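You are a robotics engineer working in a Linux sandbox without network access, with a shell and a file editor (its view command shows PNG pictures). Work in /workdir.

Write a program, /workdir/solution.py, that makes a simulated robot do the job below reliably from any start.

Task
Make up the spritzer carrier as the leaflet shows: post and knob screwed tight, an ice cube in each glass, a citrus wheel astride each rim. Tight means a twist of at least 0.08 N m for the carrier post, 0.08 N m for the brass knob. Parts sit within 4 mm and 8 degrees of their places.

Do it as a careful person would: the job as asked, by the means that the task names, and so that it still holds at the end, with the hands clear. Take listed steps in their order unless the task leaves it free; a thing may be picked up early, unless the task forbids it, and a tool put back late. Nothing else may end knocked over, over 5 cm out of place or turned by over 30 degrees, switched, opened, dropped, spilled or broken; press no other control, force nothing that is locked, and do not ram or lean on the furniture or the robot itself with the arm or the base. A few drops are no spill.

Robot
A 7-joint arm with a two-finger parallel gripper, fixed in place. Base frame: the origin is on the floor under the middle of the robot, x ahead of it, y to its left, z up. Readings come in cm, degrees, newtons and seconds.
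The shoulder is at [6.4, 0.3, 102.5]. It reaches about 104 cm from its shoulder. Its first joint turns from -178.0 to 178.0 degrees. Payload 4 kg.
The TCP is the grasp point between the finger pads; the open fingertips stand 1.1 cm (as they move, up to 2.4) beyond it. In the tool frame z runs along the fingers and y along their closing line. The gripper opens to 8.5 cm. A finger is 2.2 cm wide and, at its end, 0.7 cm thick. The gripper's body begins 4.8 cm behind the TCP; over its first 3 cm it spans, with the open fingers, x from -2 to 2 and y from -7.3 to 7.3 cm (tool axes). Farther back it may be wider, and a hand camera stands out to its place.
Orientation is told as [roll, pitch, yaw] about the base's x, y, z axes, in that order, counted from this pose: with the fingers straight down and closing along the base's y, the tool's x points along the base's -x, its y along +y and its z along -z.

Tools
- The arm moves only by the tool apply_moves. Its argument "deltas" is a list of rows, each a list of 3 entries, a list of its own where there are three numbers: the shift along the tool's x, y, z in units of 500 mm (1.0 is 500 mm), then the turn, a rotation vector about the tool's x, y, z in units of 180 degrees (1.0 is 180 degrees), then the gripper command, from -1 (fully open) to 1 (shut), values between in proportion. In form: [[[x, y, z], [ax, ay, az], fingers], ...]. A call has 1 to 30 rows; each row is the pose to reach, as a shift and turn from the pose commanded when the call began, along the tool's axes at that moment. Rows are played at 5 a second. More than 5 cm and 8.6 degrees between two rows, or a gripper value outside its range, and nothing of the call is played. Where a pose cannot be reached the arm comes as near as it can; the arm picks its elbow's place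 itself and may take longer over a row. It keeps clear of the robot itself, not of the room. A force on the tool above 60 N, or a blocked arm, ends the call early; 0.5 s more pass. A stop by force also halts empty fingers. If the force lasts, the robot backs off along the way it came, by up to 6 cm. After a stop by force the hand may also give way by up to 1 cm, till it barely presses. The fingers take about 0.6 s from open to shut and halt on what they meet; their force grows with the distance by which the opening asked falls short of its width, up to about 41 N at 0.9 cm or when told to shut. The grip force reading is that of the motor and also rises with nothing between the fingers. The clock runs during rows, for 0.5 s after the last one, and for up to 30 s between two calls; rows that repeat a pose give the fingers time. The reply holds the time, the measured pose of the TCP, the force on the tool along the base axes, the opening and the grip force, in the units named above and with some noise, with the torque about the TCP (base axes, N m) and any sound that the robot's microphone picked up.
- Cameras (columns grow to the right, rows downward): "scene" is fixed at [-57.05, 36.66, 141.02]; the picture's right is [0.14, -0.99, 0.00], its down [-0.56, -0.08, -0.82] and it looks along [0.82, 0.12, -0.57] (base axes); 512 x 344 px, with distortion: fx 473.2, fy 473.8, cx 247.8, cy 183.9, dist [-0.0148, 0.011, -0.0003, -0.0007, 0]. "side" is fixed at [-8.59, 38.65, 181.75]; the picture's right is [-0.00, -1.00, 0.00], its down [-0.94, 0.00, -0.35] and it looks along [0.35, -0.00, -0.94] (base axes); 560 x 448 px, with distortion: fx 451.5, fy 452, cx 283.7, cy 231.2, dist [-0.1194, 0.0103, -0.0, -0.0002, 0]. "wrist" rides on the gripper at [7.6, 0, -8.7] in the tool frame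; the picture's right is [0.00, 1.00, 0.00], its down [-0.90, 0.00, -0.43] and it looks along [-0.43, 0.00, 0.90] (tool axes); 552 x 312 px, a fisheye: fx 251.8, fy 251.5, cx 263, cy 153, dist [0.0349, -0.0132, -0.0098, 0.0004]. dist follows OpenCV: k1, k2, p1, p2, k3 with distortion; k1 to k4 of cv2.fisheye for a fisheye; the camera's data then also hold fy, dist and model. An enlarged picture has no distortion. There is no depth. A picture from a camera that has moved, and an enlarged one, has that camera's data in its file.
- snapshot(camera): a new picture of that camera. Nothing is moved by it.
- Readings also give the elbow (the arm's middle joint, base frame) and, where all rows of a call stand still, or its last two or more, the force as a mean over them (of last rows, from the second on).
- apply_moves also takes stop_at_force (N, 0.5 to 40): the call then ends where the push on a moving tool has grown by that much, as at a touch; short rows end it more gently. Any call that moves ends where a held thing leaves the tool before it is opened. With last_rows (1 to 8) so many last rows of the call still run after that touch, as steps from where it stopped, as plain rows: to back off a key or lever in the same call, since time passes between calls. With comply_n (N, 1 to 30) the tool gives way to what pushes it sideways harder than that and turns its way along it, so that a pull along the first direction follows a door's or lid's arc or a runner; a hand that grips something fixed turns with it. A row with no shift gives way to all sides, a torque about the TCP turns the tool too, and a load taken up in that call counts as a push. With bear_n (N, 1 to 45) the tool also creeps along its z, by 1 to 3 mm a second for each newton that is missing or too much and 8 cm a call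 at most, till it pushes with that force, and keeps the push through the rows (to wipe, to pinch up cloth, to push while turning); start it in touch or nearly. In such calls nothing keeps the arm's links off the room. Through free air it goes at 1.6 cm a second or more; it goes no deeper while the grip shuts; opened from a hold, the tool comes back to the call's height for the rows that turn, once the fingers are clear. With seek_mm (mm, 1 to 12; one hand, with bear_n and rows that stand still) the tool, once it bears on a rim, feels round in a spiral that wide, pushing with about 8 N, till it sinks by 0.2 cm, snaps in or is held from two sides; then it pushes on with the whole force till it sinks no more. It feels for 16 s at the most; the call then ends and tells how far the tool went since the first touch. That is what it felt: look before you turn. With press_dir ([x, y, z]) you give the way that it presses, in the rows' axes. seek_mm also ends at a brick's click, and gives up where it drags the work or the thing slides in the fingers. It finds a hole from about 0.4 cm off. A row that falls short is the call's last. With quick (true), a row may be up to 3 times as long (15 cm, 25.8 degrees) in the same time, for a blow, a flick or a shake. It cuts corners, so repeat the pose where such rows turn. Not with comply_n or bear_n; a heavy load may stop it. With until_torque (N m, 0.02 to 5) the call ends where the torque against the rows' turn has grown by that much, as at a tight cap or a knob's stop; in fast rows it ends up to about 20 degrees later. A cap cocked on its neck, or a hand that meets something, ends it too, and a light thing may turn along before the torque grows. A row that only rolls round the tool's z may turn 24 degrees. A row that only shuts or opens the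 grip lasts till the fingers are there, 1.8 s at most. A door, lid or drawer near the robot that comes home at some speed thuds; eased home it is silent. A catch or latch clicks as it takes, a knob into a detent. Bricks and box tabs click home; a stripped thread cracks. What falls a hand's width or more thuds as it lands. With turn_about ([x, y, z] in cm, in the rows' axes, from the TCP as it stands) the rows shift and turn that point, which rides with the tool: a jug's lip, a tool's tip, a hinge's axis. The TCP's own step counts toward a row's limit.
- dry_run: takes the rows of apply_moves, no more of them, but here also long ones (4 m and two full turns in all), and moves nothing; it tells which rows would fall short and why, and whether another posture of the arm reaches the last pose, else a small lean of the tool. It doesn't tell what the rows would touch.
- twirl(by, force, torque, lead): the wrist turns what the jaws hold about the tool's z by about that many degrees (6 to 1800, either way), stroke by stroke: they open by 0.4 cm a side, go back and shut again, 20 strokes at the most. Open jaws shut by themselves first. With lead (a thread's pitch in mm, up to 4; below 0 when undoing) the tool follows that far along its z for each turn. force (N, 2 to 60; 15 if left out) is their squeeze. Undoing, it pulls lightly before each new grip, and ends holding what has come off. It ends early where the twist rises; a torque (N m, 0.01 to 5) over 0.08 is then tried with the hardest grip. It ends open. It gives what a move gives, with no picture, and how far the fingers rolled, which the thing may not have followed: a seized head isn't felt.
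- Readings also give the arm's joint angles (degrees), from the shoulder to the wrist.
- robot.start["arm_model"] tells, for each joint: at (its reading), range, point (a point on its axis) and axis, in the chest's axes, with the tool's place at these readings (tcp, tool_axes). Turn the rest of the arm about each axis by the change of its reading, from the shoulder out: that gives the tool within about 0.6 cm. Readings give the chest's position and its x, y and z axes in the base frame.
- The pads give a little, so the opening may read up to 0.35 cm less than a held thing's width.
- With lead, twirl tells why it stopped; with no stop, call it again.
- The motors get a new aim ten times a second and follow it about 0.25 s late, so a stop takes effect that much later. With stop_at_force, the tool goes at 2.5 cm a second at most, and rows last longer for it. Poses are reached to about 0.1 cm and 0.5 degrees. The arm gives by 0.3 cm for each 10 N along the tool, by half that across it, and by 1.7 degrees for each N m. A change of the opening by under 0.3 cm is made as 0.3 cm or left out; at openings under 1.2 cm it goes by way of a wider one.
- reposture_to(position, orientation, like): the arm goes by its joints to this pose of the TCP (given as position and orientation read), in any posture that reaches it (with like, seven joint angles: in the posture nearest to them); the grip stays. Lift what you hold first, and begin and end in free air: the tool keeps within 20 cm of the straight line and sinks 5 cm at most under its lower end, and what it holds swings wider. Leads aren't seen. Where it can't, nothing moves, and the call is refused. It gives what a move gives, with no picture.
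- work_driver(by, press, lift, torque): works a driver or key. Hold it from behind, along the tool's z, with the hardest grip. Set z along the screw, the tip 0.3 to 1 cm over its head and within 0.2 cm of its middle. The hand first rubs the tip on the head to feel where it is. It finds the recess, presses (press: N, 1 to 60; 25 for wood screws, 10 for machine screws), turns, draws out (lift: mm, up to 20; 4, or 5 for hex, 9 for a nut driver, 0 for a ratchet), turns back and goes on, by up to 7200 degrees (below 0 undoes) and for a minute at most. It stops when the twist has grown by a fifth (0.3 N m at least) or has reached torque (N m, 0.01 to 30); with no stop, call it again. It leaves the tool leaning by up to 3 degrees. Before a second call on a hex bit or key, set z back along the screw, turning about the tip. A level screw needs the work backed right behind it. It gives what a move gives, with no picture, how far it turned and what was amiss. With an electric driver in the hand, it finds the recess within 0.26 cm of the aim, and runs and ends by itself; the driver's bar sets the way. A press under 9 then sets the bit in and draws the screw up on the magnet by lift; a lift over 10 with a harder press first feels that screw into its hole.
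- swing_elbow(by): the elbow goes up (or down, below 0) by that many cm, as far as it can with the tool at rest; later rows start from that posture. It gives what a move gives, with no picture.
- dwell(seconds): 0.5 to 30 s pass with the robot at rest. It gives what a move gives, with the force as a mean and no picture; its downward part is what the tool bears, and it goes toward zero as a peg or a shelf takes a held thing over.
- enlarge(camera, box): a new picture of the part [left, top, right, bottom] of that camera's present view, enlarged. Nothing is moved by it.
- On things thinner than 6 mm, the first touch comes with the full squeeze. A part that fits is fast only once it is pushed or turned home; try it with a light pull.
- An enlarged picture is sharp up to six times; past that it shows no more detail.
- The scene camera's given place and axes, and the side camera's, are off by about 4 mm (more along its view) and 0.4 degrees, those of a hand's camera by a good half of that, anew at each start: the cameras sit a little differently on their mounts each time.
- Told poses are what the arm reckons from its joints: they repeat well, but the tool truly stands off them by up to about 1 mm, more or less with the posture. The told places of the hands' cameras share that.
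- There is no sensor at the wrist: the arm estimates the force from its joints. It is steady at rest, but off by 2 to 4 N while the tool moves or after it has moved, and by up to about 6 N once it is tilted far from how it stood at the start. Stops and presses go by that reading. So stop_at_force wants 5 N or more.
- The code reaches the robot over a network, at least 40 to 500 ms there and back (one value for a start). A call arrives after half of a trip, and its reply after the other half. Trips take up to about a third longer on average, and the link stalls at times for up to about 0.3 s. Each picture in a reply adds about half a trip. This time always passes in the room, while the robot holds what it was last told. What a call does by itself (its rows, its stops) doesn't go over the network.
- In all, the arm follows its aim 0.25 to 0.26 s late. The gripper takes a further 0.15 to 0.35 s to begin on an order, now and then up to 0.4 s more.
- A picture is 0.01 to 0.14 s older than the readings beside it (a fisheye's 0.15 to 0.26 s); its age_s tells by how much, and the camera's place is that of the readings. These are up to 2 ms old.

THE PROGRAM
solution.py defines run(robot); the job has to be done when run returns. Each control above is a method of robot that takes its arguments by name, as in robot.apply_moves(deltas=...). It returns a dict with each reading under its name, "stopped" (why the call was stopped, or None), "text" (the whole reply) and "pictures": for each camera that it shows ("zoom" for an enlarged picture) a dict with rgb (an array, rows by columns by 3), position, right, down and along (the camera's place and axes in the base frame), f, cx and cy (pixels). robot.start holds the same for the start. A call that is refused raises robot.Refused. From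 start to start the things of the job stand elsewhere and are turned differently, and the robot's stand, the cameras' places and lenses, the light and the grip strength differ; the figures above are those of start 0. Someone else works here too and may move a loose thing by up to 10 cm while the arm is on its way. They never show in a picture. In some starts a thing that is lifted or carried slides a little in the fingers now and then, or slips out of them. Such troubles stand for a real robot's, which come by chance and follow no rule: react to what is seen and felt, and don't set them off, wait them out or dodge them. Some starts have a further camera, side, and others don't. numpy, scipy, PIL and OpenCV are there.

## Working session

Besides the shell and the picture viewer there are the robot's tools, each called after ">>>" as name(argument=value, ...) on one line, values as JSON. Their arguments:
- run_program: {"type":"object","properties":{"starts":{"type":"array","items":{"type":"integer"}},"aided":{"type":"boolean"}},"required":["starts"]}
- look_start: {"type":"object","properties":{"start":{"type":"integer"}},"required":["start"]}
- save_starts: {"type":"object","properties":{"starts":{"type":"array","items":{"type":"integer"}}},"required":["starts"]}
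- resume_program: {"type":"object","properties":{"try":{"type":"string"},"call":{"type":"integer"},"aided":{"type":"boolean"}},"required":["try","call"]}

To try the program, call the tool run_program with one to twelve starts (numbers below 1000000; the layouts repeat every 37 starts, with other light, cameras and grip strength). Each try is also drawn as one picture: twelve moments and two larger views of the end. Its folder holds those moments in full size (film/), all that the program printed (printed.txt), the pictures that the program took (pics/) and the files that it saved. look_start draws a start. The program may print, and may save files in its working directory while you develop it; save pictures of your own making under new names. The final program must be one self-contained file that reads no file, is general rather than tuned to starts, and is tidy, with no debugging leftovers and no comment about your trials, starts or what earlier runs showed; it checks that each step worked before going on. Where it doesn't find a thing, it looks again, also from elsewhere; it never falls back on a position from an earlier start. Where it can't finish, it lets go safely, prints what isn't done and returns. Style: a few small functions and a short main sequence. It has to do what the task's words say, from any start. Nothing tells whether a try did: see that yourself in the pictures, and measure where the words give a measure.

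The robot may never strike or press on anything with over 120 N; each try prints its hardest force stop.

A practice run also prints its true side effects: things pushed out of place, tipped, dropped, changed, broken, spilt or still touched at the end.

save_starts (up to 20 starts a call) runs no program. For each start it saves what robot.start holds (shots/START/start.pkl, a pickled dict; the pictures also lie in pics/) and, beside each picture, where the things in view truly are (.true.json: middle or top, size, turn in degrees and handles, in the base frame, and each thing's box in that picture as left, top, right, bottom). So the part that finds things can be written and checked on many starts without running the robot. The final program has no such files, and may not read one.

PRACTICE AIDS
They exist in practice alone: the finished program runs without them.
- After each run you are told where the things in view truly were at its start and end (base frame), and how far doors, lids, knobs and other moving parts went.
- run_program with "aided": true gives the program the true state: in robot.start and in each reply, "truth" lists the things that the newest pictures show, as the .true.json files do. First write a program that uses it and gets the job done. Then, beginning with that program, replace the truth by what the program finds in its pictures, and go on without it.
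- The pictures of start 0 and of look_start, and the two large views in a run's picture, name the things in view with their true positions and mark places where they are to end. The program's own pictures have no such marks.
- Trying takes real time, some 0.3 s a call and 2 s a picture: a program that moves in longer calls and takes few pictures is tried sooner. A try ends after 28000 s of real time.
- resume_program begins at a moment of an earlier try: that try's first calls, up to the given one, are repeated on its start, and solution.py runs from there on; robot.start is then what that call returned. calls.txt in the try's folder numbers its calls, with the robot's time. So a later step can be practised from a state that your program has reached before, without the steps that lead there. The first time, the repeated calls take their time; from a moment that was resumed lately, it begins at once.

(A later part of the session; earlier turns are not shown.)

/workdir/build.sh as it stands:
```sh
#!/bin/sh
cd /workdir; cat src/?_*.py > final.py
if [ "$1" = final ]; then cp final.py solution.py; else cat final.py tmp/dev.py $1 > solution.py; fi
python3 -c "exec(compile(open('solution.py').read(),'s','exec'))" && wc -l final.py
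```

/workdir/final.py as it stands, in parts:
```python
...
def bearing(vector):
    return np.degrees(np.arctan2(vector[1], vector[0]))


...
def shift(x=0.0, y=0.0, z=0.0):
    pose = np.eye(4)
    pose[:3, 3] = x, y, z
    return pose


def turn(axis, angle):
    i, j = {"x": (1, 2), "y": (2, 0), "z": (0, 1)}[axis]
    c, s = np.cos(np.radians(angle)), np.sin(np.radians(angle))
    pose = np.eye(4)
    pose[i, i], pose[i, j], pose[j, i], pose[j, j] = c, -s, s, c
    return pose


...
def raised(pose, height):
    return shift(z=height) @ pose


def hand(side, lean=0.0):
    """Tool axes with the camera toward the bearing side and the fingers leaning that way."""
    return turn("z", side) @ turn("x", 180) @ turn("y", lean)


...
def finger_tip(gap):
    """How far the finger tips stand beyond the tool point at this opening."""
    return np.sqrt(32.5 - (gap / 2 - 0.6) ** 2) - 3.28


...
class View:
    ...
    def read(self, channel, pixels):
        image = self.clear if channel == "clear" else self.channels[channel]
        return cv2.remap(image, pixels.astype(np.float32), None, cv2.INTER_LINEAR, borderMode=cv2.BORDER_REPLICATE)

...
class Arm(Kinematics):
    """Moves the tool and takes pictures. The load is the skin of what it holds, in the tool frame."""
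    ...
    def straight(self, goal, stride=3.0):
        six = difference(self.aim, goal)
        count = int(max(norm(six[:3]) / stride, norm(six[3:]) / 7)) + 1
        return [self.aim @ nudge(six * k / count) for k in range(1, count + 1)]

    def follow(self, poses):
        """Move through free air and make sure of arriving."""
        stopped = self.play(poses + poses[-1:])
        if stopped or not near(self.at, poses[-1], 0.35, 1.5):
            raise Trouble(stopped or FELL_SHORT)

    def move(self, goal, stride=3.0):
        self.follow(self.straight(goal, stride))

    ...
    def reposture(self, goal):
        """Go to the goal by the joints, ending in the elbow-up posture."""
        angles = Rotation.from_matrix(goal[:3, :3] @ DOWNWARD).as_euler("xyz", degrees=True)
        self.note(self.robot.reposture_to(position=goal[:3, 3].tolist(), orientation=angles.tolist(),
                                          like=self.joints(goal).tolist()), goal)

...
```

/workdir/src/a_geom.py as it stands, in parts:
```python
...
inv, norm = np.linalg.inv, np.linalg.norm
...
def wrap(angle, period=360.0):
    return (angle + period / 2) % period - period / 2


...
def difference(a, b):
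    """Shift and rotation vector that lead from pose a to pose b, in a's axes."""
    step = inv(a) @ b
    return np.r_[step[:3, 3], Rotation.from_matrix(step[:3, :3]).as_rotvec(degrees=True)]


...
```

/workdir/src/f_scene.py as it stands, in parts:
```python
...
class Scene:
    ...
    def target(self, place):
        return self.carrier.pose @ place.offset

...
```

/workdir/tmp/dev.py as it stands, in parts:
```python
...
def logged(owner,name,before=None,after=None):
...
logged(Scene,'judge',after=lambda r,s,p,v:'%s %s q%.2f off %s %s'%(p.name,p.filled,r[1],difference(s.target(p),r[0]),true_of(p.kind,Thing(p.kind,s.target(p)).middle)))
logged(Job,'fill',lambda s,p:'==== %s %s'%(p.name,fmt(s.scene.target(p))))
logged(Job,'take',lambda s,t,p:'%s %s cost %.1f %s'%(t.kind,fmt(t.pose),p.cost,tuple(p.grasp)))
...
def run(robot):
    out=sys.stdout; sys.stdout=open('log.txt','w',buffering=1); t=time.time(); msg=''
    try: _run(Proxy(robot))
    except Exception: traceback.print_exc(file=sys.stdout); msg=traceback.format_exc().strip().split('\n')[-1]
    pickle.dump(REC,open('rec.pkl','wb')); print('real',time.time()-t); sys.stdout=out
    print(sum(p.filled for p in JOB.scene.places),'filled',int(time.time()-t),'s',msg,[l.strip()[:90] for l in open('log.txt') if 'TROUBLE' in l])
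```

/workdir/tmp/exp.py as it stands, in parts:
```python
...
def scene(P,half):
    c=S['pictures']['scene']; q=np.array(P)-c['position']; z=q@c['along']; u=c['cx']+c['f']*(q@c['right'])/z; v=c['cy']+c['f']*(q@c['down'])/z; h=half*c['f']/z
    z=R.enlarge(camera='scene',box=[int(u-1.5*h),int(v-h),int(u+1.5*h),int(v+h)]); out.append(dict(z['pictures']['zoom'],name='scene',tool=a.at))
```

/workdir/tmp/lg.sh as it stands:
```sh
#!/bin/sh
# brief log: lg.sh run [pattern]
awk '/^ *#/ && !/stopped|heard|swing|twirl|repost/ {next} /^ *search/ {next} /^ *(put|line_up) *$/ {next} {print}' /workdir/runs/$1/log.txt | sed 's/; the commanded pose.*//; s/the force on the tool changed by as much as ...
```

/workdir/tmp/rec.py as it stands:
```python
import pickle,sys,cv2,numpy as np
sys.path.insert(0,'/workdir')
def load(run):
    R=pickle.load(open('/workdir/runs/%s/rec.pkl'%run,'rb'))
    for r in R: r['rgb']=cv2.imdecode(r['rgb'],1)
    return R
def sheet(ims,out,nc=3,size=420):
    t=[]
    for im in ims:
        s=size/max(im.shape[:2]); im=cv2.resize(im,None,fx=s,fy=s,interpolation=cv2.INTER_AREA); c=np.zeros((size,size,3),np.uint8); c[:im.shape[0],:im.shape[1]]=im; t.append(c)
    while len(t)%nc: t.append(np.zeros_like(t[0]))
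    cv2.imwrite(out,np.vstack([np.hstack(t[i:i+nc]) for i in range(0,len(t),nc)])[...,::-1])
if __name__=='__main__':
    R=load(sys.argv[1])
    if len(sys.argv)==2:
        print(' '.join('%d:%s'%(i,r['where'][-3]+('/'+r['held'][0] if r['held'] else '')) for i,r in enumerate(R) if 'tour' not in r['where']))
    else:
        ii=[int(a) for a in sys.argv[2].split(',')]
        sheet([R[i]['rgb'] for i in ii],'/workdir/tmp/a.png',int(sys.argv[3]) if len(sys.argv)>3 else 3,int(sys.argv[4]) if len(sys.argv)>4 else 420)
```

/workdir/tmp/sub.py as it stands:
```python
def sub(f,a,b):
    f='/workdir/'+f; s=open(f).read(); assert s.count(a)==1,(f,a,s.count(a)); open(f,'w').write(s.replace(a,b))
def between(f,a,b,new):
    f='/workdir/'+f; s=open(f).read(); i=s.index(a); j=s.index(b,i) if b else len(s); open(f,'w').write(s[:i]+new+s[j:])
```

```bash
cd /workdir; tmp/lg.sh 024_start5 150 | grep -v -e 'sight' -e measure_held -e 'touch' | cut -c1-150
```

```text
survey 
 #1 repostu t 7.0 r1 [34.74, 30.64, 109.97] F [1.1, -0.6, -0.7] gap 8.53 0.2 q47,14,1,79,0,85,0 
-> survey mount [-0.05 0.11 0.24 -0.1 0.17 0. ] carrier (41.31 31.49 74.00|29.2 t0.0) post(15.77 49.38 75.56|128.1 t91.9) glass(20.13 69.52 74.00|0.0 
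fill ==== post (41.31 31.49 76.80|29.2 t0.0)
 take post (15.77 49.38 75.56|128.1 t91.9) cost 2.9 (6.5, 0.5, 1.76, 2.8600000000000003, -70, 0)
 -> track_carrier q0.22,0.19,0.97,0.91 (41.40 31.42 74.00|29.3 t0.0)TRUE [41.4, 31.5, 76.0] y-151.0 t0 z[74.0, 78.0]
 -> lower 0.38
 screw 
 #44 twirl t 147.9 r56 [41.32, 31.43, 88.77] F [0.5, 0.6, -0.9] gap 3.88 0.1 q57,32,23,94,-14,56,-87 ['fingers rolled: 720.0', 'strokes: 5']
 #46 twirl t 185.4 r68 [41.25, 31.43, 88.76] F [0.9, -0.5, -2.6] gap 3.84 0.1 q49,31,11,95,-6,53,-40 ['fingers rolled: 355.0', 'strokes: 4', 'stopped:
 -> track_carrier q0.84,0.93 (41.27 31.47 74.00|27.2 t0.0)TRUE [41.3, 31.5, 76.0] y-153.0 t0 z[74.0, 78.0]
 -> judge post True q0.67 off [ 0.01 0. -0.05 0. 0. -0. ] TRUE [41.3, 31.5, 83.6] y-80.0 t0 z[76.8, 90.3]
fill ==== knob (41.27 31.47 89.30|27.2 t0.0)
 take knob (48.59 53.71 74.00|0.0 t0.0) cost 0.6 (2.2, 1.2, 3.74, 5.6, 0, 0)
 -> track_carrier q0.67,0.86,0.98 (41.25 31.46 74.00|27.4 t0.0)TRUE [41.3, 31.5, 76.0] y-153.0 t0 z[74.0, 78.0]
 -> lower 0.80
 screw 
 #69 twirl t 292.5 r105 [41.27, 31.43, 92.69] F [0.0, 0.2, -0.1] gap 5.52 0.0 q59,29,27,92,-15,61,-86 ['fingers rolled: 720.0', 'strokes: 5']
 #71 twirl t 351.4 r120 [41.28, 31.39, 92.55] F [-0.8, 0.7, -0.1] gap 5.52 0.0 q58,30,26,91,-14,61,-86 ['fingers rolled: 720.0', 'strokes: 5']
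 #73 twirl t 404.6 r135 [41.26, 31.43, 92.43] F [0.4, -0.6, -0.5] gap 5.52 0.1 q50,29,13,92,-7,60,-29 ['fingers rolled: 509.0', 'strokes: 5', 'stopped
 -> track_carrier q0.64,0.95 (41.25 31.46 74.00|21.2 t0.0)TRUE [41.3, 31.4, 76.0] y-159.0 t0 z[74.0, 78.0]
 -> judge knob True q0.88 off [-0.03 -0.01 -0.01 0. 0. -0. ] TRUE [41.3, 31.4, 91.0] y-100.0 t0 z[89.3, 92.6]
fill ==== glass (44.34 38.44 75.20|21.2 t0.0)
 take glass (18.47 43.65 74.00|0.0 t0.0) cost 0.5 (6.7, 1.7, 5.8, 7.6, 0, 0.0)
 TROUBLE in take the glass is not in the fingers
the glass is not in the fingers
recover 
survey 
 #86 repostu t 435.1 r147 [34.78, 30.61, 109.96] F [1.1, 0.2, -0.2] gap 8.48 0.0 q46,14,0,79,0,86,0 
 -> track_carrier q0.88,0.91,0.98 (41.21 31.48 74.00|21.3 t0.0)TRUE [41.3, 31.4, 76.0] y-159.0 t0 z[74.0, 78.0]
 -> track_carrier q0.93 (41.25 31.54 74.00|21.2 t0.0)TRUE [41.3, 31.4, 76.0] y-159.0 t0 z[74.0, 78.0]
 -> judge post True q0.00 off [ 0. -0. 0.4 0. 0. -0. ] TRUE [41.3, 31.4, 83.6] y-88.0 t0 z[76.8, 90.3]
 -> judge knob True q0.88 off [-0.03 -0. 0.04 0. 0. -0. ] TRUE [41.3, 31.4, 91.0] y-100.0 t0 z[89.3, 92.6]
-> survey mount [-0.05 0.11 0.24 -0.1 0.17 0. ] carrier (41.25 31.54 74.00|21.2 t0.0) glass(32.83 51.44 74.00|0.0 t0.0) glass(22.51 49.56 74.00|0.0 t0
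fill ==== glass (44.33 38.52 75.20|21.2 t0.0)
 take glass (22.51 49.56 74.00|0.0 t0.0) cost 0.5 (6.7, 1.7, 5.8, 7.6, 0, 0.0)
 -> track_carrier q0.07,0.12,0.91,0.97 (41.23 31.44 74.00|21.3 t0.0)TRUE [41.3, 31.4, 76.0] y-159.0 t0 z[74.0, 78.0]
 -> lower 0.01
 -> track_carrier q0.98 (41.22 31.46 74.00|21.2 t0.0)TRUE [41.3, 31.4, 76.0] y-159.0 t0 z[74.0, 78.0]
 -> judge glass True q0.81 off [-0.09 0.02 -0.06 0. 0. -0. ] TRUE [44.3, 38.4, 79.4] y144.0 t0 z[75.2, 83.7]
fill ==== glass (48.19 28.38 75.20|21.2 t0.0)
 take glass (32.83 51.44 74.00|0.0 t0.0) cost 0.5 (6.7, 1.7, 5.8, 7.6, 0, 0.0)
 -> track_carrier q0.81,0.92,0.87 (41.23 31.42 74.00|21.3 t0.0)TRUE [41.3, 31.4, 76.0] y-159.0 t0 z[74.0, 78.0]
 -> lower -0.01
 -> track_carrier q0.97 (41.24 31.44 74.00|21.2 t0.0)TRUE [41.3, 31.4, 76.0] y-159.0 t0 z[74.0, 78.0]
 -> judge glass True q0.88 off [-0.06 0.03 -0.07 0. 0. 0. ] TRUE [48.2, 28.4, 79.4] y148.0 t0 z[75.2, 83.7]
fill ==== glass (34.26 34.52 75.20|21.2 t0.0)
 take glass (34.99 63.56 74.00|0.0 t0.0) cost 0.9 (6.7, 1.7, 5.8, 7.6, 0, 0.0)
 -> track_carrier q0.88,0.87,0.91 (41.23 31.43 74.00|21.2 t0.0)TRUE [41.3, 31.4, 76.0] y-159.0 t0 z[74.0, 78.0]
 -> lower 0.01
 -> track_carrier q0.96 (41.25 31.51 74.00|21.2 t0.0)TRUE [41.3, 31.4, 76.0] y-159.0 t0 z[74.0, 78.0]
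 -> judge glass True q0.82 off [-0.04 0.04 -0.04 0. 0. -0. ] TRUE [34.3, 34.6, 79.4] y-170.0 t0 z[75.2, 83.7]
fill ==== glass (38.18 24.54 75.20|21.2 t0.0)
 take glass (20.12 69.55 74.00|0.0 t0.0) cost 1.1 (6.7, 1.7, 5.8, 7.6, 5, 0.4166666666666667)
 -> track_carrier q0.82,0.87,0.90 (41.24 31.41 74.00|21.1 t0.0)TRUE [41.3, 31.4, 76.0] y-159.0 t0 z[74.0, 78.0]
 -> lower -0.03
 #171 swing_e t 609.6 r225 [38.87, 30.04, 96.9] F [0.2, -0.4, -1.1] gap 8.48 0.0 q64,30,28,83,-5,77,-134 ['out of reach, approached as far as the arm 
 -> track_carrier q0.94 (41.24 31.47 74.00|21.2 t0.0)TRUE [41.3, 31.4, 76.0] y-159.0 t0 z[74.0, 78.0]
 -> judge glass True q0.81 off [-0.05 0. -0.05 0. 0. -0. ] TRUE [38.2, 24.5, 79.4] y-17.0 t0 z[75.2, 83.7]
fill ==== cube (44.31 38.45 76.10|21.2 t0.0)
 take cube (61.18 14.81 74.50|32.8 t0.0) cost 1.2 (2.0, 0.6, 2.8, 4.2, 0, 0.0)
 -> track_carrier q0.81,0.96,0.92 (41.24 31.41 74.00|21.3 t0.0)TRUE [41.3, 31.4, 76.0] y-159.0 t0 z[74.0, 78.0]
 -> lower 5.80
 -> track_carrier q0.94 (41.24 31.47 74.00|21.3 t0.0)TRUE [41.3, 31.4, 76.0] y-159.0 t0 z[74.0, 78.0]
 -> judge cube True q0.89 off [ 0. 0.09 0. 0. 0. 2.93] TRUE [44.4, 38.5, 77.5] y24.0 t0 z[76.1, 78.9]
fill ==== cube (48.22 28.41 76.10|21.3 t0.0)
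 take cube (55.85 12.05 74.50|26.0 t0.0) cost 0.3 (2.0, 0.6, 2.8, 4.2, 0, 0.0)
 -> track_carrier q0.89,0.89,0.96,0.84 (41.17 31.40 74.00|21.3 t0.0)TRUE [41.3, 31.4, 76.0] y-159.0 t0 z[74.0, 78.0]
 -> lower 5.73
 -> track_carrier q0.94 (41.21 31.44 74.00|21.3 t0.0)TRUE [41.3, 31.4, 76.0] y-159.0 t0 z[74.0, 78.0]
 -> judge cube True q0.89 off [-0.15 -0.08 0. 0. 0. 3.39] TRUE [48.2, 28.2, 77.5] y-156.0 t0 z[76.1, 78.9]
fill ==== cube (34.23 34.51 76.10|21.3 t0.0)
 take cube (53.09 17.36 74.50|22.3 t0.0) cost 0.3 (2.0, 0.6, 2.8, 4.2, 0, 0.0)
 -> track_carrier q0.89,0.89,0.96,0.92 (41.21 31.39 74.00|21.2 t0.0)TRUE [41.3, 31.4, 76.0] y-159.0 t0 z[74.0, 78.0]
 -> lower 5.74
 -> track_carrier q0.93 (41.22 31.46 74.00|21.3 t0.0)TRUE [41.3, 31.4, 76.0] y-159.0 t0 z[74.0, 78.0]
 -> judge cube True q0.89 off [ 0.22 0.23 0. 0. 0. 1.64] TRUE [34.5, 34.8, 77.5] y23.0 t0 z[76.1, 78.9]
fill ==== cube (38.15 24.48 76.10|21.3 t0.0)
 take cube (58.40 20.13 74.50|29.0 t0.0) cost 0.3 (2.0, 0.6, 2.8, 4.2, 0, 0.0)
 -> track_carrier q0.89,0.89,0.96,0.86 (41.20 31.45 74.00|21.3 t0.0)TRUE [41.3, 31.4, 76.0] y-159.0 t0 z[74.0, 78.0]
 -> lower 5.79
 -> track_carrier q0.94 (41.24 31.47 74.00|21.3 t0.0)TRUE [41.3, 31.4, 76.0] y-159.0 t0 z[74.0, 78.0]
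 -> judge cube True q0.89 off [ 0.07 0.11 0. 0. 0. 3.04] TRUE [38.3, 24.6, 77.5] y24.0 t0 z[76.1, 78.9]
fill ==== lime wheel (45.41 40.97 83.00|66.3 t0.0)
 take wheel (66.79 31.20 76.95|64.0 t0.0) cost 0.5 (1.6, 0.6, 0.8, 2.6, 0, 0.0)
 -> track_carrier q0.89,0.89,0.94,0.86 (41.12 31.36 74.00|21.4 t0.0)TRUE [41.3, 31.4, 76.0] y-159.0 t0 z[74.0, 78.0]
 -> lower 0.03
 -> track_carrier q0.94 (41.23 31.42 74.00|21.2 t0.0)TRUE [41.3, 31.4, 76.0] y-159.0 t0 z[74.0, 78.0]
 -> judge lime wheel True q0.92 off [-0.18 0.11 -0.01 0. 0. 0.22] TRUE [45.3, 40.8, 83.0] y66.0 t0 z[80.6, 85.4]
fill ==== lemon wheel (50.73 27.24 83.00|-23.8 t0.0)
 take wheel (71.31 28.78 76.95|61.9 t0.0) cost 0.9 (1.6, 0.6, 0.8, 2.6, 5, 0.4166666666666667)
 -> track_carrier q0.92,0.95,0.85 (41.16 31.41 74.00|21.2 t0.0)TRUE [41.3, 31.4, 76.0] y-159.0 t0 z[74.0, 78.0]
 -> lower 0.16
 -> track_carrier q0.94 (41.24 31.44 74.00|21.2 t0.0)TRUE [41.3, 31.4, 76.0] y-159.0 t0 z[74.0, 78.0]
 -> judge lemon wheel True q0.81 off [-0.19 -0.01 0.01 0. 0. -0.95] TRUE [50.6, 27.3, 83.0] y-25.0 t0 z[80.6, 85.4]
fill ==== lemon wheel (31.74 35.64 83.00|156.2 t0.0)
 take wheel (80.51 23.80 76.95|62.1 t0.0) cost 2.1 (1.6, 0.6, 0.8, 2.6, -16, 1.3333333333333333)
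 -> track_carrier q0.81,0.95,0.94 (41.25 31.35 74.00|21.3 t0.0)TRUE [41.3, 31.4, 76.0] y-159.0 t0 z[74.0, 78.0]
 -> lower 0.08
 -> track_carrier q0.93 (41.23 31.49 74.00|21.3 t0.0)TRUE [41.3, 31.4, 76.0] y-159.0 t0 z[74.0, 78.0]
 -> judge lemon wheel True q0.80 off [-0.15 -0.03 0.01 0. 0. 0.05] TRUE [32.0, 35.6, 83.0] y-24.0 t0 z[80.6, 85.4]
fill ==== lime wheel (37.05 21.98 83.00|-113.7 t0.0)
 take wheel (75.92 26.29 76.95|61.6 t0.0) cost 1.5 (1.6, 0.6, 0.8, 2.6, -8, 0.6666666666666666)
 -> track_carrier q0.80,0.95,0.94 (41.25 31.50 74.00|21.2 t0.0)TRUE [41.3, 31.4, 76.0] y-159.0 t0 z[74.0, 78.0]
 -> lower 0.11
 -> track_carrier q0.94 (41.25 31.49 74.00|21.2 t0.0)TRUE [41.3, 31.4, 76.0] y-159.0 t0 z[74.0, 78.0]
 -> judge lime wheel True q0.92 off [-0.09 -0.08 -0.01 0. 0. 0.47] TRUE [37.1, 22.1, 83.0] y67.0 t0 z[80.6, 85.4]
#319 swing_e t 907.5 r343 [39.42, 32.32, 96.96] F [0.8, 0.0, -0.2] gap 8.48 0.0 q25,30,-19,83,-1,72,114 ['out of reach, approached as far as the arm c
-> track_carrier q0.92,0.98 (41.24 31.46 74.00|21.2 t0.0)TRUE [41.3, 31.4, 76.0] y-159.0 t0 z[74.0, 78.0]
-> judge post True q0.00 off [-0. 0. 0.4 0. 0. -0. ] TRUE [41.3, 31.4, 83.6] y-88.0 t0 z[76.8, 90.3]
-> judge knob True q0.84 off [-0.03 -0.02 0.09 0. 0. -0. ] TRUE [41.3, 31.4, 91.0] y-100.0 t0 z[89.3, 92.6]
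-> judge glass True q0.78 off [-0.12 0. -0.04 0. 0. -0. ] TRUE [44.3, 38.4, 79.4] y143.0 t0 z[75.2, 83.7]
-> judge cube True q0.78 off [-0.02 0.04 0. 0. 0. 2.62] TRUE [44.4, 38.5, 77.5] y24.0 t0 z[76.1, 78.9]
-> judge lime wheel True q0.92 off [-0.23 0.09 -0.01 0. 0. 0.07] TRUE [45.3, 40.8, 83.0] y66.0 t0 z[80.6, 85.4]
-> judge glass True q0.77 off [ 0.03 0.01 -0.05 0. 0. -0. ] TRUE [34.3, 34.6, 79.4] y-170.0 t0 z[75.2, 83.7]
-> judge cube True q0.76 off [ 0.27 0.18 0. 0. 0. 1.17] TRUE [34.5, 34.8, 77.5] y22.0 t0 z[76.1, 78.9]
-> judge lemon wheel True q0.78 off [-0.15 -0.03 0.01 0. 0. 0.11] TRUE [32.0, 35.6, 83.0] y-24.0 t0 z[80.6, 85.4]
-> judge glass True q0.74 off [-0.02 0.02 -0.05 0. 0. -0. ] TRUE [38.2, 24.5, 79.4] y-17.0 t0 z[75.2, 83.7]
-> judge cube True q0.80 off [ 0.1 0.13 0. 0. 0. 3.24] TRUE [38.3, 24.6, 77.5] y24.0 t0 z[76.1, 78.9]
-> judge lime wheel True q0.92 off [-0.12 -0.08 -0.01 0. 0. 0.52] TRUE [37.1, 22.1, 83.0] y67.0 t0 z[80.6, 85.4]
-> judge glass True q0.85 off [-0.09 0.01 -0.08 0. 0. -0. ] TRUE [48.2, 28.4, 79.4] y148.0 t0 z[75.2, 83.7]
-> judge cube True q0.76 off [-0.16 -0.07 0. 0. 0. 3.46] TRUE [48.2, 28.2, 77.5] y-156.0 t0 z[76.1, 78.9]
-> judge lemon wheel True q0.81 off [-0.2 -0.03 0.01 0. 0. -0.94] TRUE [50.6, 27.3, 83.0] y-25.0 t0 z[80.6, 85.4]
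real 344.7730324268341
```

```bash
cd /workdir; ls runs/024_start5 | head -20; cat > tmp/e1.py <<'EOF'
exec(open('/workdir/tmp/sub.py').read())
sub('tmp/dev.py',"""logged(Job,'fill'""","""OFF={}
logged(Scene,'judge',after=lambda r,s,p,v:OFF.__setitem__((p.kind,p.pocket),difference(s.target(p),r[0])))
logged(Job,'fill'""")
between('tmp/dev.py',"    print(sum(p.filled",None,"""    tr=[];cur=''
    for l in open('log.txt'):
        if '====' in l: cur=l.split('====')[1].split('(')[0].strip()
        if 'TROUBLE' in l: tr.append(cur+':'+l.strip()[11:60])
    print(sum(p.filled for p in JOB.scene.places),'filled',int(time.time()-t),'s',msg,tr,' '.join('%s %.2f/%.0f'%(k[0][0],norm(o[:2]),wrap(o[5],90)) for k,o in sorted(OFF.items()) if k[0] in('cube','wheel')))
""")
EOF
python3 tmp/e1.py && ./build.sh
```

```text
calls.txt
film
film.png
log.txt
pics
printed.txt
rec.pkl
solution.py
1178 final.py
```

>>> run_program(starts=[1,2,4,6], aided=true)

```text
start 1: the program ran to its end; ended at 299 s after 147 calls; force stops 0; side effects: none; picture: runs/025_start1/film.png
truly, at the start (base frame, cm): spritzer carrier middle [42.8, 54.9, 76.0], turned 38.0 degrees; spritzer glass middle [23.5, 45.1, 78.2], turned -132.0 degrees; berry ice cube middle [46.9, 22.7, 75.9], turned -54.0 degrees; lime wheel middle [58.4, 43.8, 76.9], turned 49.0 degrees; spritzer glass middle [11.1, 59.1, 78.2], turned 6.0 degrees; berry ice cube middle [50.9, 18.3, 75.9], turned -50.0 degrees; lemon wheel middle [62.3, 40.4, 76.9], turned 49.0 degrees; spritzer glass middle [24.5, 61.0, 78.2], turned 19.0 degrees; berry ice cube middle [51.4, 26.8, 75.9], turned -46.0 degrees; lime wheel middle [66.3, 37.0, 76.9], turned 49.0 degrees; spritzer glass middle [22.3, 78.5, 78.2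], turned -22.0 degrees; berry ice cube middle [55.4, 22.3, 75.9], turned -42.0 degrees; lemon wheel middle [70.2, 33.6, 76.9], turned 49.0 degrees; carrier post middle [15.9, 69.5, 75.4], turned 121.0 degrees; brass knob middle [34.1, 77.0, 75.6], turned -172.0 degrees; ice dish middle [51.1, 22.5, 74.6], turned -48.0 degrees
truly, at the end (base frame, cm): spritzer carrier middle [42.8, 54.9, 76.0], turned 38.0 degrees; spritzer glass middle [23.5, 45.1, 78.2], turned -132.0 degrees; berry ice cube middle [46.9, 22.7, 75.9], turned -54.0 degrees; lime wheel middle [58.4, 43.8, 76.9], turned 49.0 degrees; spritzer glass middle [11.1, 59.1, 78.2], turned 6.0 degrees; berry ice cube middle [50.9, 18.3, 75.9], turned -50.0 degrees; lemon wheel middle [62.3, 40.4, 76.9], turned 49.0 degrees; spritzer glass middle [24.5, 61.0, 78.2], turned 19.0 degrees; berry ice cube middle [51.4, 26.8, 75.9], turned -46.0 degrees; lime wheel middle [66.3, 37.0, 76.9], turned 49.0 degrees; spritzer glass middle [22.3, 78.5, 78.2], turned -22.0 degrees; berry ice cube middle [55.4, 22.3, 75.9], turned -42.0 degrees; lemon wheel middle [70.2, 33.6, 76.9], turned 49.0 degrees; carrier post middle [39.0, 34.7, 75.4], turned 109.0 degrees; brass knob middle [34.1, 77.0, 75.6], turned -172.0 degrees; ice dish middle [51.1, 22.5, 74.6], turned -48.0 degrees
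0 filled 133 s  ['post:take the post has been moved', 'post:take the post has been moved', 'post:sight the post is no longer where it was', 'post:take the post has been moved', 'post:sight the post is no longer where it was']

start 2: the program ran to its end; ended at 1038 s after 340 calls; force stops 0; side effects: none; picture: runs/025_start2/film.png
truly, at the start (base frame, cm): spritzer carrier middle [42.7, 36.3, 76.0], turned -43.0 degrees; spritzer glass middle [16.7, 45.8, 78.2], turned -53.0 degrees; berry ice cube middle [45.7, 11.4, 75.9], turned -43.0 degrees; lime wheel middle [54.7, 25.0, 76.9], turned 48.0 degrees; spritzer glass middle [18.2, 68.0, 78.2], turned 40.0 degrees; berry ice cube middle [50.5, 7.8, 75.9], turned -39.0 degrees; lemon wheel middle [58.5, 21.5, 76.9], turned 48.0 degrees; spritzer glass middle [27.0, 60.2, 78.2], turned -33.0 degrees; berry ice cube middle [49.3, 16.2, 75.9], turned -35.0 degrees; lime wheel middle [62.4, 18.1, 76.9], turned 48.0 degrees; spritzer glass middle [11.8, 39.4, 78.2], turned 48.0 degrees; berry ice cube middle [54.1, 12.6, 75.9], turned -31.0 degrees; lemon wheel middle [66.3, 14.6, 76.9], turned 48.0 degrees; carrier post middle [18.1, 34.3, 75.2], turned 156.0 degrees; brass knob middle [9.0, 57.4, 75.6], turned -120.0 degrees; leaflet middle [59.7, 54.5, 87.3], turned -37.0 degrees
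truly, at the end (base frame, cm): spritzer carrier middle [42.6, 36.3, 76.0], turned -44.0 degrees; spritzer glass middle [42.7, 28.7, 79.4], turned -127.0 degrees; berry ice cube middle [50.2, 36.5, 77.5], turned -134.0 degrees; lime wheel middle [52.8, 36.4, 83.0], turned 1.0 degrees; spritzer glass middle [42.4, 43.8, 79.4], turned -62.0 degrees; berry ice cube middle [35.3, 35.9, 77.5], turned 57.0 degrees; lemon wheel middle [42.1, 46.5, 83.0], turned 91.0 degrees; spritzer glass middle [50.2, 36.5, 79.4], turned 105.0 degrees; berry ice cube middle [42.4, 43.8, 77.5], turned -132.0 degrees; lime wheel middle [32.4, 36.1, 83.0], turned -179.0 degrees; spritzer glass middle [35.0, 36.1, 79.4], turned 4.0 degrees; berry ice cube middle [42.8, 28.7, 77.5], turned 46.0 degrees; lemon wheel middle [42.9, 26.0, 83.0], turned -89.0 degrees; carrier post middle [42.6, 36.3, 83.6], turned 105.0 degrees; brass knob middle [42.6, 36.3, 91.0], turned 4.0 degrees; leaflet middle [59.7, 54.5, 87.3], turned -37.0 degrees
14 filled 436 s  ['glass:take the glass is not in the fingers'] c 0.40/11 c 0.03/-0 c 0.03/-0 c 0.17/2 w 0.14/0 w 0.09/-1 w 0.18/-0 w 0.39/-0

start 4: the program ran to its end; ended at 1098 s after 408 calls; force stops 0; side effects: none; picture: runs/025_start4/film.png
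truly, at the start (base frame, cm): spritzer carrier middle [44.5, 37.1, 76.0], turned -76.0 degrees; spritzer glass middle [18.2, 38.9, 78.2], turned -149.0 degrees; berry ice cube middle [50.6, 8.5, 75.9], turned -63.0 degrees; lime wheel middle [61.3, 19.8, 76.9], turned 56.0 degrees; spritzer glass middle [21.6, 28.0, 78.2], turned 118.0 degrees; berry ice cube middle [53.8, 3.5, 75.9], turned -59.0 degrees; lemon wheel middle [65.6, 16.9, 76.9], turned 56.0 degrees; spritzer glass middle [14.1, 48.9, 78.2], turned -38.0 degrees; berry ice cube middle [55.6, 11.8, 75.9], turned -55.0 degrees; lime wheel middle [70.0, 14.0, 76.9], turned 56.0 degrees; spritzer glass middle [26.8, 51.8, 78.2], turned -44.0 degrees; berry ice cube middle [58.9, 6.8, 75.9], turned -51.0 degrees; lemon wheel middle [74.3, 11.2, 76.9], turned 56.0 degrees; carrier post middle [31.7, 22.1, 75.4], turned 146.0 degrees; brass knob middle [44.3, 69.6, 75.6], turned 14.0 degrees; leaflet middle [66.1, 51.9, 87.3], turned -47.0 degrees
truly, at the end (base frame, cm): spritzer carrier middle [44.5, 37.1, 76.0], turned -79.0 degrees; spritzer glass middle [38.1, 41.3, 79.4], turned 178.0 degrees; berry ice cube middle [48.6, 43.4, 77.5], turned -169.0 degrees; lime wheel middle [53.1, 31.4, 83.0], turned -34.0 degrees; spritzer glass middle [40.3, 30.8, 79.4], turned 38.0 degrees; berry ice cube middle [50.9, 32.9, 77.5], turned -79.0 degrees; lemon wheel middle [50.2, 45.7, 83.0], turned 56.0 degrees; spritzer glass middle [48.7, 43.4, 79.4], turned -101.0 degrees; berry ice cube middle [38.1, 41.3, 77.5], turned 101.0 degrees; lime wheel middle [35.9, 42.8, 83.0], turned -34.0 degrees; spritzer glass middle [50.8, 32.9, 79.4], turned 58.0 degrees; berry ice cube middle [40.3, 30.7, 77.5],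 turned -81.0 degrees; lemon wheel middle [38.8, 28.5, 83.0], turned 56.0 degrees; carrier post middle [44.5, 37.1, 83.6], turned 110.0 degrees; brass knob middle [44.5, 37.1, 91.0], turned 103.0 degrees; leaflet middle [66.1, 51.9, 87.3], turned -47.0 degrees
14 filled 485 s  ['glass:take the glass is not in the fingers', 'cube:take the thing has slipped from the fingers'] c 0.06/1 c 0.07/-3 c 0.06/-0 c 0.13/0 w 0.01/-0 w 0.13/-0 w 0.12/-0 w 0.07/-0

start 6: the program ran to its end; ended at 995 s after 344 calls; force stops 0; side effects: none; picture: runs/025_start6/film.png
truly, at the start (base frame, cm): spritzer carrier middle [28.5, 40.3, 76.0], turned -110.0 degrees; spritzer glass middle [15.0, 55.5, 78.2], turned -41.0 degrees; berry ice cube middle [39.1, 17.3, 75.9], turned -50.0 degrees; lime wheel middle [48.3, 32.8, 76.9], turned 70.0 degrees; spritzer glass middle [15.9, 72.7, 78.2], turned 108.0 degrees; berry ice cube middle [43.5, 13.1, 75.9], turned -46.0 degrees; lemon wheel middle [53.2, 31.0, 76.9], turned 70.0 degrees; spritzer glass middle [22.6, 62.9, 78.2], turned 148.0 degrees; berry ice cube middle [43.3, 21.6, 75.9], turned -42.0 degrees; lime wheel middle [58.1, 29.3, 76.9], turned 70.0 degrees; spritzer glass middle [-0.4, 68.1, 78.2], turned 171.0 degrees; berry ice cube middle [47.6, 17.5, 75.9], turned -38.0 degrees; lemon wheel middle [63.0, 27.5, 76.9], turned 70.0 degrees; carrier post middle [3.0, 55.5, 75.4], turned -114.0 degrees; brass knob middle [26.0, 70.4, 75.6], turned -70.0 degrees; garnish holder middle [55.6, 30.1, 75.8], turned -20.0 degrees
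truly, at the end (base frame, cm): spritzer carrier middle [28.3, 40.3, 76.0], turned -116.0 degrees; spritzer glass middle [35.5, 42.9, 79.4], turned 24.0 degrees; berry ice cube middle [35.6, 42.8, 77.5], turned 64.0 degrees; lime wheel middle [24.7, 49.8, 83.0], turned 109.0 degrees; spritzer glass middle [21.2, 37.9, 79.4], turned 97.0 degrees; berry ice cube middle [21.1, 37.8, 77.5], turned 66.0 degrees; lemon wheel middle [38.1, 43.7, 83.0], turned 20.0 degrees; spritzer glass middle [25.9, 47.4, 79.4], turned -58.0 degrees; berry ice cube middle [25.8, 47.4, 77.5], turned -27.0 degrees; lime wheel middle [31.8, 30.6, 83.0], turned -71.0 degrees; spritzer glass middle [30.8, 33.1, 79.4], turned 175.0 degrees; berry ice cube middle [30.9, 33.4, 77.5], turned -141.0 degrees; lemon wheel middle [18.7, 36.9, 83.0], turned -161.0 degrees; carrier post middle [28.3, 40.3, 83.6], turned -94.0 degrees; brass knob middle [28.3, 40.3, 91.0], turned -25.0 degrees; ice dish middle [43.4, 17.4, 74.6], turned -44.0 degrees
14 filled 416 s  ['post:take the post is not in the fingers', 'post:measure_held the post has slid in the fingers'] c 0.11/-2 c 0.03/3 c 0.35/-25 c 0.02/2 w 0.35/-0 w 0.15/-0 w 0.12/0 w 0.10/0
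```

```bash
cd /workdir; grep -E "search \['post|take|sight|TROUBLE|measure_held|pic.*sight" runs/025_start1/log.txt | cut -c1-140 | head -24; python3 tmp/rec.py 025_start1; echo; grep -E "measure_held|take cube|judge cube|lower" runs/025_start6/log.txt | grep -A3 "take cube" | cut -c1-150;  grep -E "measure_held|take cube|judge cube|lower" runs/025_start2/log.txt | grep -A3 "take cube" | cut -c1-150
```

```text
 search ['post'] 19,64:0.92 92,21:0.32 29,-9:0.27 34,76:0.16 68,66:0.16 20,65:0.16 35,78:0.15 18,65:0.14
 take post (19.40 63.59 75.59|121.1 t91.3) cost 3.9 (6.5, 0.5, 1.76, 2.8600000000000003, -90, 0)
  search ['post'] 19,64:0.97
  -> sight [ 15.74  69.73  75.32] TRUE [15.9, 69.5, 75.4] y121.0 t91 z[73.8, 77.0]
  -> measure_held q0.17,0.14,0.97,0.81 [ 38.49  34.25  79.43] vs plan [-0.04 -0.01 -0.03  0.2  -1.18  0.21] TRUE [38.9, 34.4, 79.5] y158.0 t
 take post (45.53 35.70 75.50|-168.8 t91.0) cost 2.2 (6.5, 0.5, 1.76, 2.8600000000000003, 50, 0)
  search ['post'] 34,33:0.52
  -> sight [ 40.35  34.95  75.43] TRUE [39.0, 34.7, 75.4] y109.0 t91 z[73.6, 77.2]
  TROUBLE in take the post has been moved
 search ['post'] 46,36:0.97 92,21:0.33 29,-9:0.24 46,35:0.23 68,66:0.16 34,76:0.15 35,78:0.15 44,36:0.14
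 take post (45.67 35.94 75.54|-168.4 t91.0) cost 2.1 (6.5, 0.5, 1.76, 2.8600000000000003, 50, 0)
  search ['post'] 33,34:0.48
  -> sight [ 40.38  34.88  75.44] TRUE [39.0, 34.7, 75.4] y109.0 t91 z[73.6, 77.2]
  TROUBLE in take the post has been moved
 search ['post'] 46,36:0.97 92,22:0.34 28,-9:0.24 46,35:0.24 68,66:0.17 34,76:0.16 44,35:0.16 35,78:0.15
 take post (45.67 35.96 75.57|-168.4 t91.0) cost 2.1 (6.5, 0.5, 1.76, 2.8600000000000003, 50, 0)
  search ['post'] 31,32:0.17
  TROUBLE in sight the post is no longer where it was
 search ['post'] 46,36:0.98 92,21:0.31 46,35:0.25 29,-9:0.23 69,65:0.17 35,78:0.17 34,76:0.17 44,35:0.16
 search ['post'] 46,36:0.97 92,22:0.38 28,-9:0.24 46,35:0.23 69,66:0.17 34,76:0.16 35,78:0.16 34,79:0.15
 take post (45.67 35.93 75.52|-168.4 t90.9) cost 2.1 (6.5, 0.5, 1.76, 2.8600000000000003, 50, 0)
  search ['post'] 33,34:0.33
  -> sight [ 40.2   34.81  75.42] TRUE [39.0, 34.7, 75.4] y109.0 t91 z[73.6, 77.2]
  TROUBLE in take the post has been moved
7:pictures_over 8:pictures_over 9:pictures_over 10:pictures_over 11:sight 12:look_at_held/post 13:sight 21:sight 29:sight 44:sight 52:sight

 take cube (39.15 17.32 74.50|40.8 t0.0) cost 1.2 (2.0, 0.6, 2.8, 4.2, 0, 0.0)
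   -> measure_held q0.93 [ 35.56  42.81  87.46] vs plan [-0.01  0.    0.05 -0.11  0.23  0.05] TRUE [35.5, 42.8, 87.5] y64.0 t1 z[86.1, 88.9]
  -> lower 5.75
 -> judge cube True q0.89 off [-0.01  0.01  0.    0.    0.    0.2 ] TRUE [35.6, 42.8, 77.5] y64.0 t0 z[76.1, 78.9]
 take cube (43.29 21.66 74.50|47.9 t0.0) cost 0.3 (2.0, 0.6, 2.8, 4.2, 0, 0.0)
   -> measure_held q0.93 [ 25.75  47.43  87.52] vs plan [-0.02  0.02 -0.04 -0.02 -0.07 -0.02] TRUE [25.7, 47.4, 87.6] y-26.0 t0 z[86.2, 89.0]
  -> lower 5.72
 -> judge cube True q0.89 off [-0.08  0.09  0.    0.    0.   -0.25] TRUE [25.7, 47.4, 77.5] y-26.0 t0 z[76.1, 78.9]
 take cube (47.62 17.48 74.50|50.9 t0.0) cost 0.3 (2.0, 0.6, 2.8, 4.2, 0, 0.0)
   -> measure_held q0.90 [ 30.81  33.15  87.54] vs plan [-0.07  0.   -0.04 -0.21 -0.29  0.11] TRUE [30.8, 33.2, 87.5] y-116.0 t0 z[86.1, 88.9]
  -> lower 5.71
 -> judge cube True q0.89 off [  0.34   0.14   0.     0.     0.   -24.59] TRUE [30.9, 33.4, 77.5] y-141.0 t0 z[76.1, 78.9]
 take cube (43.50 13.17 74.50|44.2 t0.0) cost 0.3 (2.0, 0.6, 2.8, 4.2, 0, 0.0)
   -> measure_held q0.90 [ 21.18  37.73  87.6 ] vs plan [-0.04 -0.01  0.03  0.01  0.07  0.04] TRUE [21.1, 37.7, 87.6] y64.0 t0 z[86.2, 89.1]
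  -> lower 5.78
 -> judge cube True q0.89 off [ 0.02  0.06  0.    0.    0.    2.11] TRUE [21.1, 37.8, 77.5] y66.0 t0 z[76.1, 78.9]
 take cube (45.78 11.41 74.50|46.5 t0.0) cost 1.2 (2.0, 0.6, 2.8, 4.2, 0, 0.0)
   -> measure_held q0.93 [ 50.27  36.49  87.57] vs plan [ 0.02 -0.01  0.05  0.01  0.24  0.18] TRUE [50.2, 36.5, 87.6] y-133.0 t1 z[86.2, 89.0]
  -> lower 5.77
 -> judge cube True q0.89 off [ 0.02  0.03  0.    0.    0.   -0.11] TRUE [50.2, 36.5, 77.5] y-134.0 t0 z[76.1, 78.9]
 take cube (49.41 16.20 74.50|55.0 t0.0) cost 0.3 (2.0, 0.6, 2.8, 4.2, 0, 0.0)
   -> measure_held q0.92 [ 42.51  43.93  87.58] vs plan [ 0.01 -0.    0.05 -0.1   0.05 -0.12] TRUE [42.5, 44.0, 87.7] y-134.0 t0 z[86.3, 89.1]
  -> lower 5.75
 -> judge cube True q0.89 off [-0.02 -0.01  0.    0.    0.   -0.16] TRUE [42.5, 43.9, 77.5] y-134.0 t0 z[76.1, 78.9]
 take cube (54.16 12.59 74.50|58.5 t0.0) cost 0.3 (2.0, 0.6, 2.8, 4.2, 0, 0.0)
   -> measure_held q0.92 [ 42.88  28.67  87.59] vs plan [ 0.01  0.   -0.   -0.   -0.04  0.03] TRUE [42.8, 28.7, 87.6] y46.0 t0 z[86.2, 89.0]
  -> lower 5.72
 -> judge cube True q0.89 off [-0.01  0.    0.    0.    0.   -0.03] TRUE [42.8, 28.7, 77.5] y46.0 t0 z[76.1, 78.9]
 take cube (50.54 7.80 74.50|49.7 t0.0) cost 0.3 (2.0, 0.6, 2.8, 4.2, 0, 0.0)
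   -> measure_held q0.93 [ 35.    36.03  87.59] vs plan [-0.03 -0.01 -0.01 -0.1  -0.09 -0.03] TRUE [35.0, 36.0, 87.6] y46.0 t0 z[86.2, 89.0]
  -> lower 5.76
 -> judge cube True q0.89 off [-0.32 -0.05  0.    0.    0.    9.93] TRUE [35.2, 35.9, 77.5] y56.0 t0 z[76.1, 78.9]
```

```bash
cd /workdir; python3 tmp/rec.py 025_start1 13,21 2 400; cat tmp/x1.py
```

```text
class Mini(Arm):
    def __init__(s,robot):
        s.robot=robot; s.load=None; r=robot.dwell(seconds=0.5); s.note(r); s.gap=r['finger_gap']
        s.lens=robot.snapshot(camera='wrist')['pictures']['wrist']; s.camera=inv(s.at)@camera_pose(s.lens)
def run(robot):
    a=Mini(robot); home=a.at.copy()
    a.move(raised(home,21))
    side=54.6
    def truth():
        t=robot.snapshot(camera='wrist')['truth']
        x=min((x for x in t if 'glass' in x['name']),key=lambda x:norm(np.array(x['centre'])[:2]-[36.7,25.5])); return x['centre'],x['tilt']
    for gap in (2.0,2.4,2.68,2.98,3.2):
        g=shift(36.7,25.5,83.7+finger_tip(gap))@hand(side)
        a.gap=gap; a.move(raised(g,14 if gap==2 else 1)); a.move(raised(g,1))
        a.feel(raised(g,-4.5),0.2); r=robot.dwell(seconds=0.5)
        print(gap,'depth %.2f'%(g[2,3]-a.at[2,3]),r['wrist_force'],r['finger_gap'],r['grasp_force'],truth())
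        if gap==2.68:
            p=np.array([36.7,25.5,84]); c=robot.start['pictures']['scene'] if 'scene' in robot.start['pictures'] else robot.snapshot(camera='scene')['pictures']['scene']
            q=apply(inv(camera_pose(c)),p); u=c['f']*q[:2]/q[2]+[c['cx'],c['cy']]
            cv2.imwrite('z.png',robot.enlarge(camera='scene',box=[int(v) for v in (*(u-30),*(u+30))])['pictures']['zoom']['rgb'][...,::-1])
        a.move(raised(g,1))
```

View /workdir/tmp/a.png

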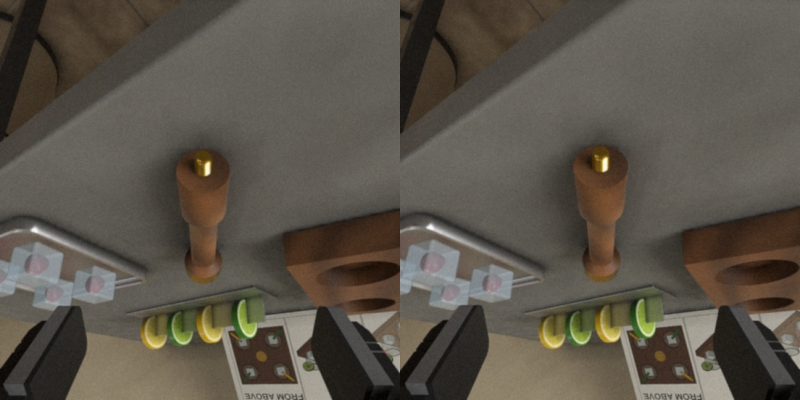

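```bash
cd /workdir; cat > tmp/x2.py <<'EOF'
def run(robot):
    import time
    a=Arm(robot)
    def cubes(): return [x for x in robot.snapshot(camera='wrist')['truth'] if 'cube' in x['name']]
    c=[x for x in robot.start['truth'] if 'cube' in x['name']][0]
    home=np.array(c['centre']); side=c['yaw']+90*round((bearing(home)-c['yaw'])/90)
    a.reposture(shift(*home[:2],100)@hand(side))
    a.gap=4.2
    def tool(c,overlap): return shift(*c['centre'][:2],c['centre'][2]+1.4-overlap+finger_tip(2.8))@hand(side+wrap(c['yaw']-side,90))
    a.move(raised(tool(c,1.4),4))
    conds=CONDS; res={k:[] for k in conds}
    for n in range(N):
        for k in conds:
            h,grip,rel,overlap,tilt=k
            a.gap=4.2; a.move(raised(tool(c,overlap),2)); a.move(tool(c,overlap),1.0); a.grip(grip); f=a.reply['grasp_force']
            g=raised(tool(dict(centre=home,yaw=side),overlap),h)@turn('y',tilt)
            try: a.follow(a.straight(g,1.5)+[g]*2)
            except Trouble:
                a.grip(4.2); c=min(cubes(),key=lambda x:norm(np.array(x['centre'])-home)); continue
            b=min(cubes(),key=lambda x:norm(np.array(x['centre'])[:2]-home[:2]))
            a.grip(rel)
            c=min(cubes(),key=lambda x:norm(np.array(x['centre'])-home))
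            res[k].append('%.0f/%.0f'%(10*norm(np.array(c['centre'])[:2]-b['centre'][:2]),wrap(c['yaw']-b['yaw'],90))+('T' if c['tilt']>5 else ''))
    for k in conds: print(k,' '.join(res[k]))
EOF
(cat final.py tmp/x2.py; echo "N=16; CONDS=[(5.75,2.68,3.0,1.4,0),(1.5,2.68,3.0,1.4,0),(5.75,2.68,4.2,1.4,0),(4.9,2.68,3.0,0.6,0),(5.75,2.72,3.02,1.4,0)]") > solution.py
```

```text
(no output)
```

>>> run_program(starts=[5], aided=true)

```text
start 5: the program ran to its end; ended at 714 s after 562 calls; force stops 0; side effects: none; picture: runs/026_start5/film.png
truly, at the start (base frame, cm): spritzer carrier middle [41.4, 31.5, 76.0], turned -151.0 degrees; spritzer glass middle [18.5, 43.7, 78.2], turned 124.0 degrees; berry ice cube middle [53.2, 17.3, 75.9], turned -69.0 degrees; lime wheel middle [66.9, 31.1, 76.9], turned 62.0 degrees; spritzer glass middle [32.9, 51.5, 78.2], turned 127.0 degrees; berry ice cube middle [56.0, 11.9, 75.9], turned -65.0 degrees; lemon wheel middle [71.5, 28.7, 76.9], turned 62.0 degrees; spritzer glass middle [35.0, 63.6, 78.2], turned -159.0 degrees; berry ice cube middle [58.5, 20.0, 75.9], turned -61.0 degrees; lime wheel middle [76.0, 26.2, 76.9], turned 62.0 degrees; spritzer glass middle [20.1, 69.6, 78.2], turned 18.0 degrees; berry ice cube middle [61.3, 14.7, 75.9], turned -57.0 degrees; lemon wheel middle [80.6, 23.7, 76.9], turned 62.0 degrees; carrier post middle [11.7, 54.8, 75.4], turned 128.0 degrees; brass knob middle [48.7, 53.7, 75.6], turned 146.0 degrees
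truly, at the end (base frame, cm): spritzer carrier middle [41.4, 31.5, 76.0], turned -151.0 degrees; spritzer glass middle [18.5, 43.7, 78.2], turned 124.0 degrees; berry ice cube middle [53.3, 17.3, 75.9], turned -70.0 degrees; lime wheel middle [66.9, 31.1, 76.9], turned 62.0 degrees; spritzer glass middle [32.9, 51.5, 78.2], turned 127.0 degrees; berry ice cube middle [55.9, 11.9, 75.9], turned -65.0 degrees; lemon wheel middle [71.5, 28.7, 76.9], turned 62.0 degrees; spritzer glass middle [35.0, 63.6, 78.2], turned -159.0 degrees; berry ice cube middle [58.5, 20.0, 75.9], turned -61.0 degrees; lime wheel middle [76.0, 26.2, 76.9], turned 62.0 degrees; spritzer glass middle [20.1, 69.6, 78.2], turned 18.0 degrees; berry ice cube middle [61.3, 14.7, 75.9], turned -57.0 degrees; lemon wheel middle [80.6, 23.7, 76.9], turned 62.0 degrees; carrier post middle [11.7, 54.8, 75.4], turned 128.0 degrees; brass knob middle [48.7, 53.7, 75.6], turned 146.0 degrees; ice dish middle [57.2, 16.0, 74.6], turned -63.0 degrees
(5.75, 2.68, 3.0, 1.4, 0) 0/0 0/-1 5/-1 1/0 0/0 0/0 0/0 0/-3 1/0 0/0 0/0 1/0 1/0 1/0 0/0 0/-1
(1.5, 2.68, 3.0, 1.4, 0) 1/-1 0/1 0/0 0/0 1/0 0/0 0/0 0/1 0/0 0/0 0/0 0/0 0/0 0/0 0/0 0/-2
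(5.75, 2.68, 4.2, 1.4, 0) 0/0 0/3 0/3 0/1 0/3 1/3 0/0 0/3 0/0 0/3 0/-3 0/-3 2/-1 0/-3 0/3 4/3
(4.9, 2.68, 3.0, 0.6, 0) 0/0 0/0 0/0 1/0 0/0 0/0 0/0 0/0 0/0 0/2 0/-2 1/0 0/0 0/0 1/0 0/0
(5.75, 2.72, 3.02, 1.4, 0) 0/2 0/0 1/0 0/0 0/2 0/-1 1/1 0/0 1/0 0/-2 0/1 0/0 1/0 1/0 0/-2 0/-1
```

```bash
cd /workdir; sed -i "s/h,grip,rel,overlap,tilt=k/h,grip,rel,overlap,tilt=k; h+=np.random.uniform(-.1,.1)/; s/    for k in conds: print(k,' '.join(res\[k\]))/    for k in conds: print(k,len(res[k]),' '.join(r for r in res[k] if int(r.split('\/')[0])>1 or abs(int(r.strip('T').split('\/')[1]))>4 or 'T' in r))/" tmp/x2.py; (cat final.py tmp/x2.py; echo "N=55; CONDS=[(5.75,2.68,3.0,1.4,0),(5.75,2.73,3.03,1.4,0),(5.25,2.68,3.0,0.9,0),(4.9,2.68,3.0,0.55,0)]") > solution.py
```

```text
(no output)
```

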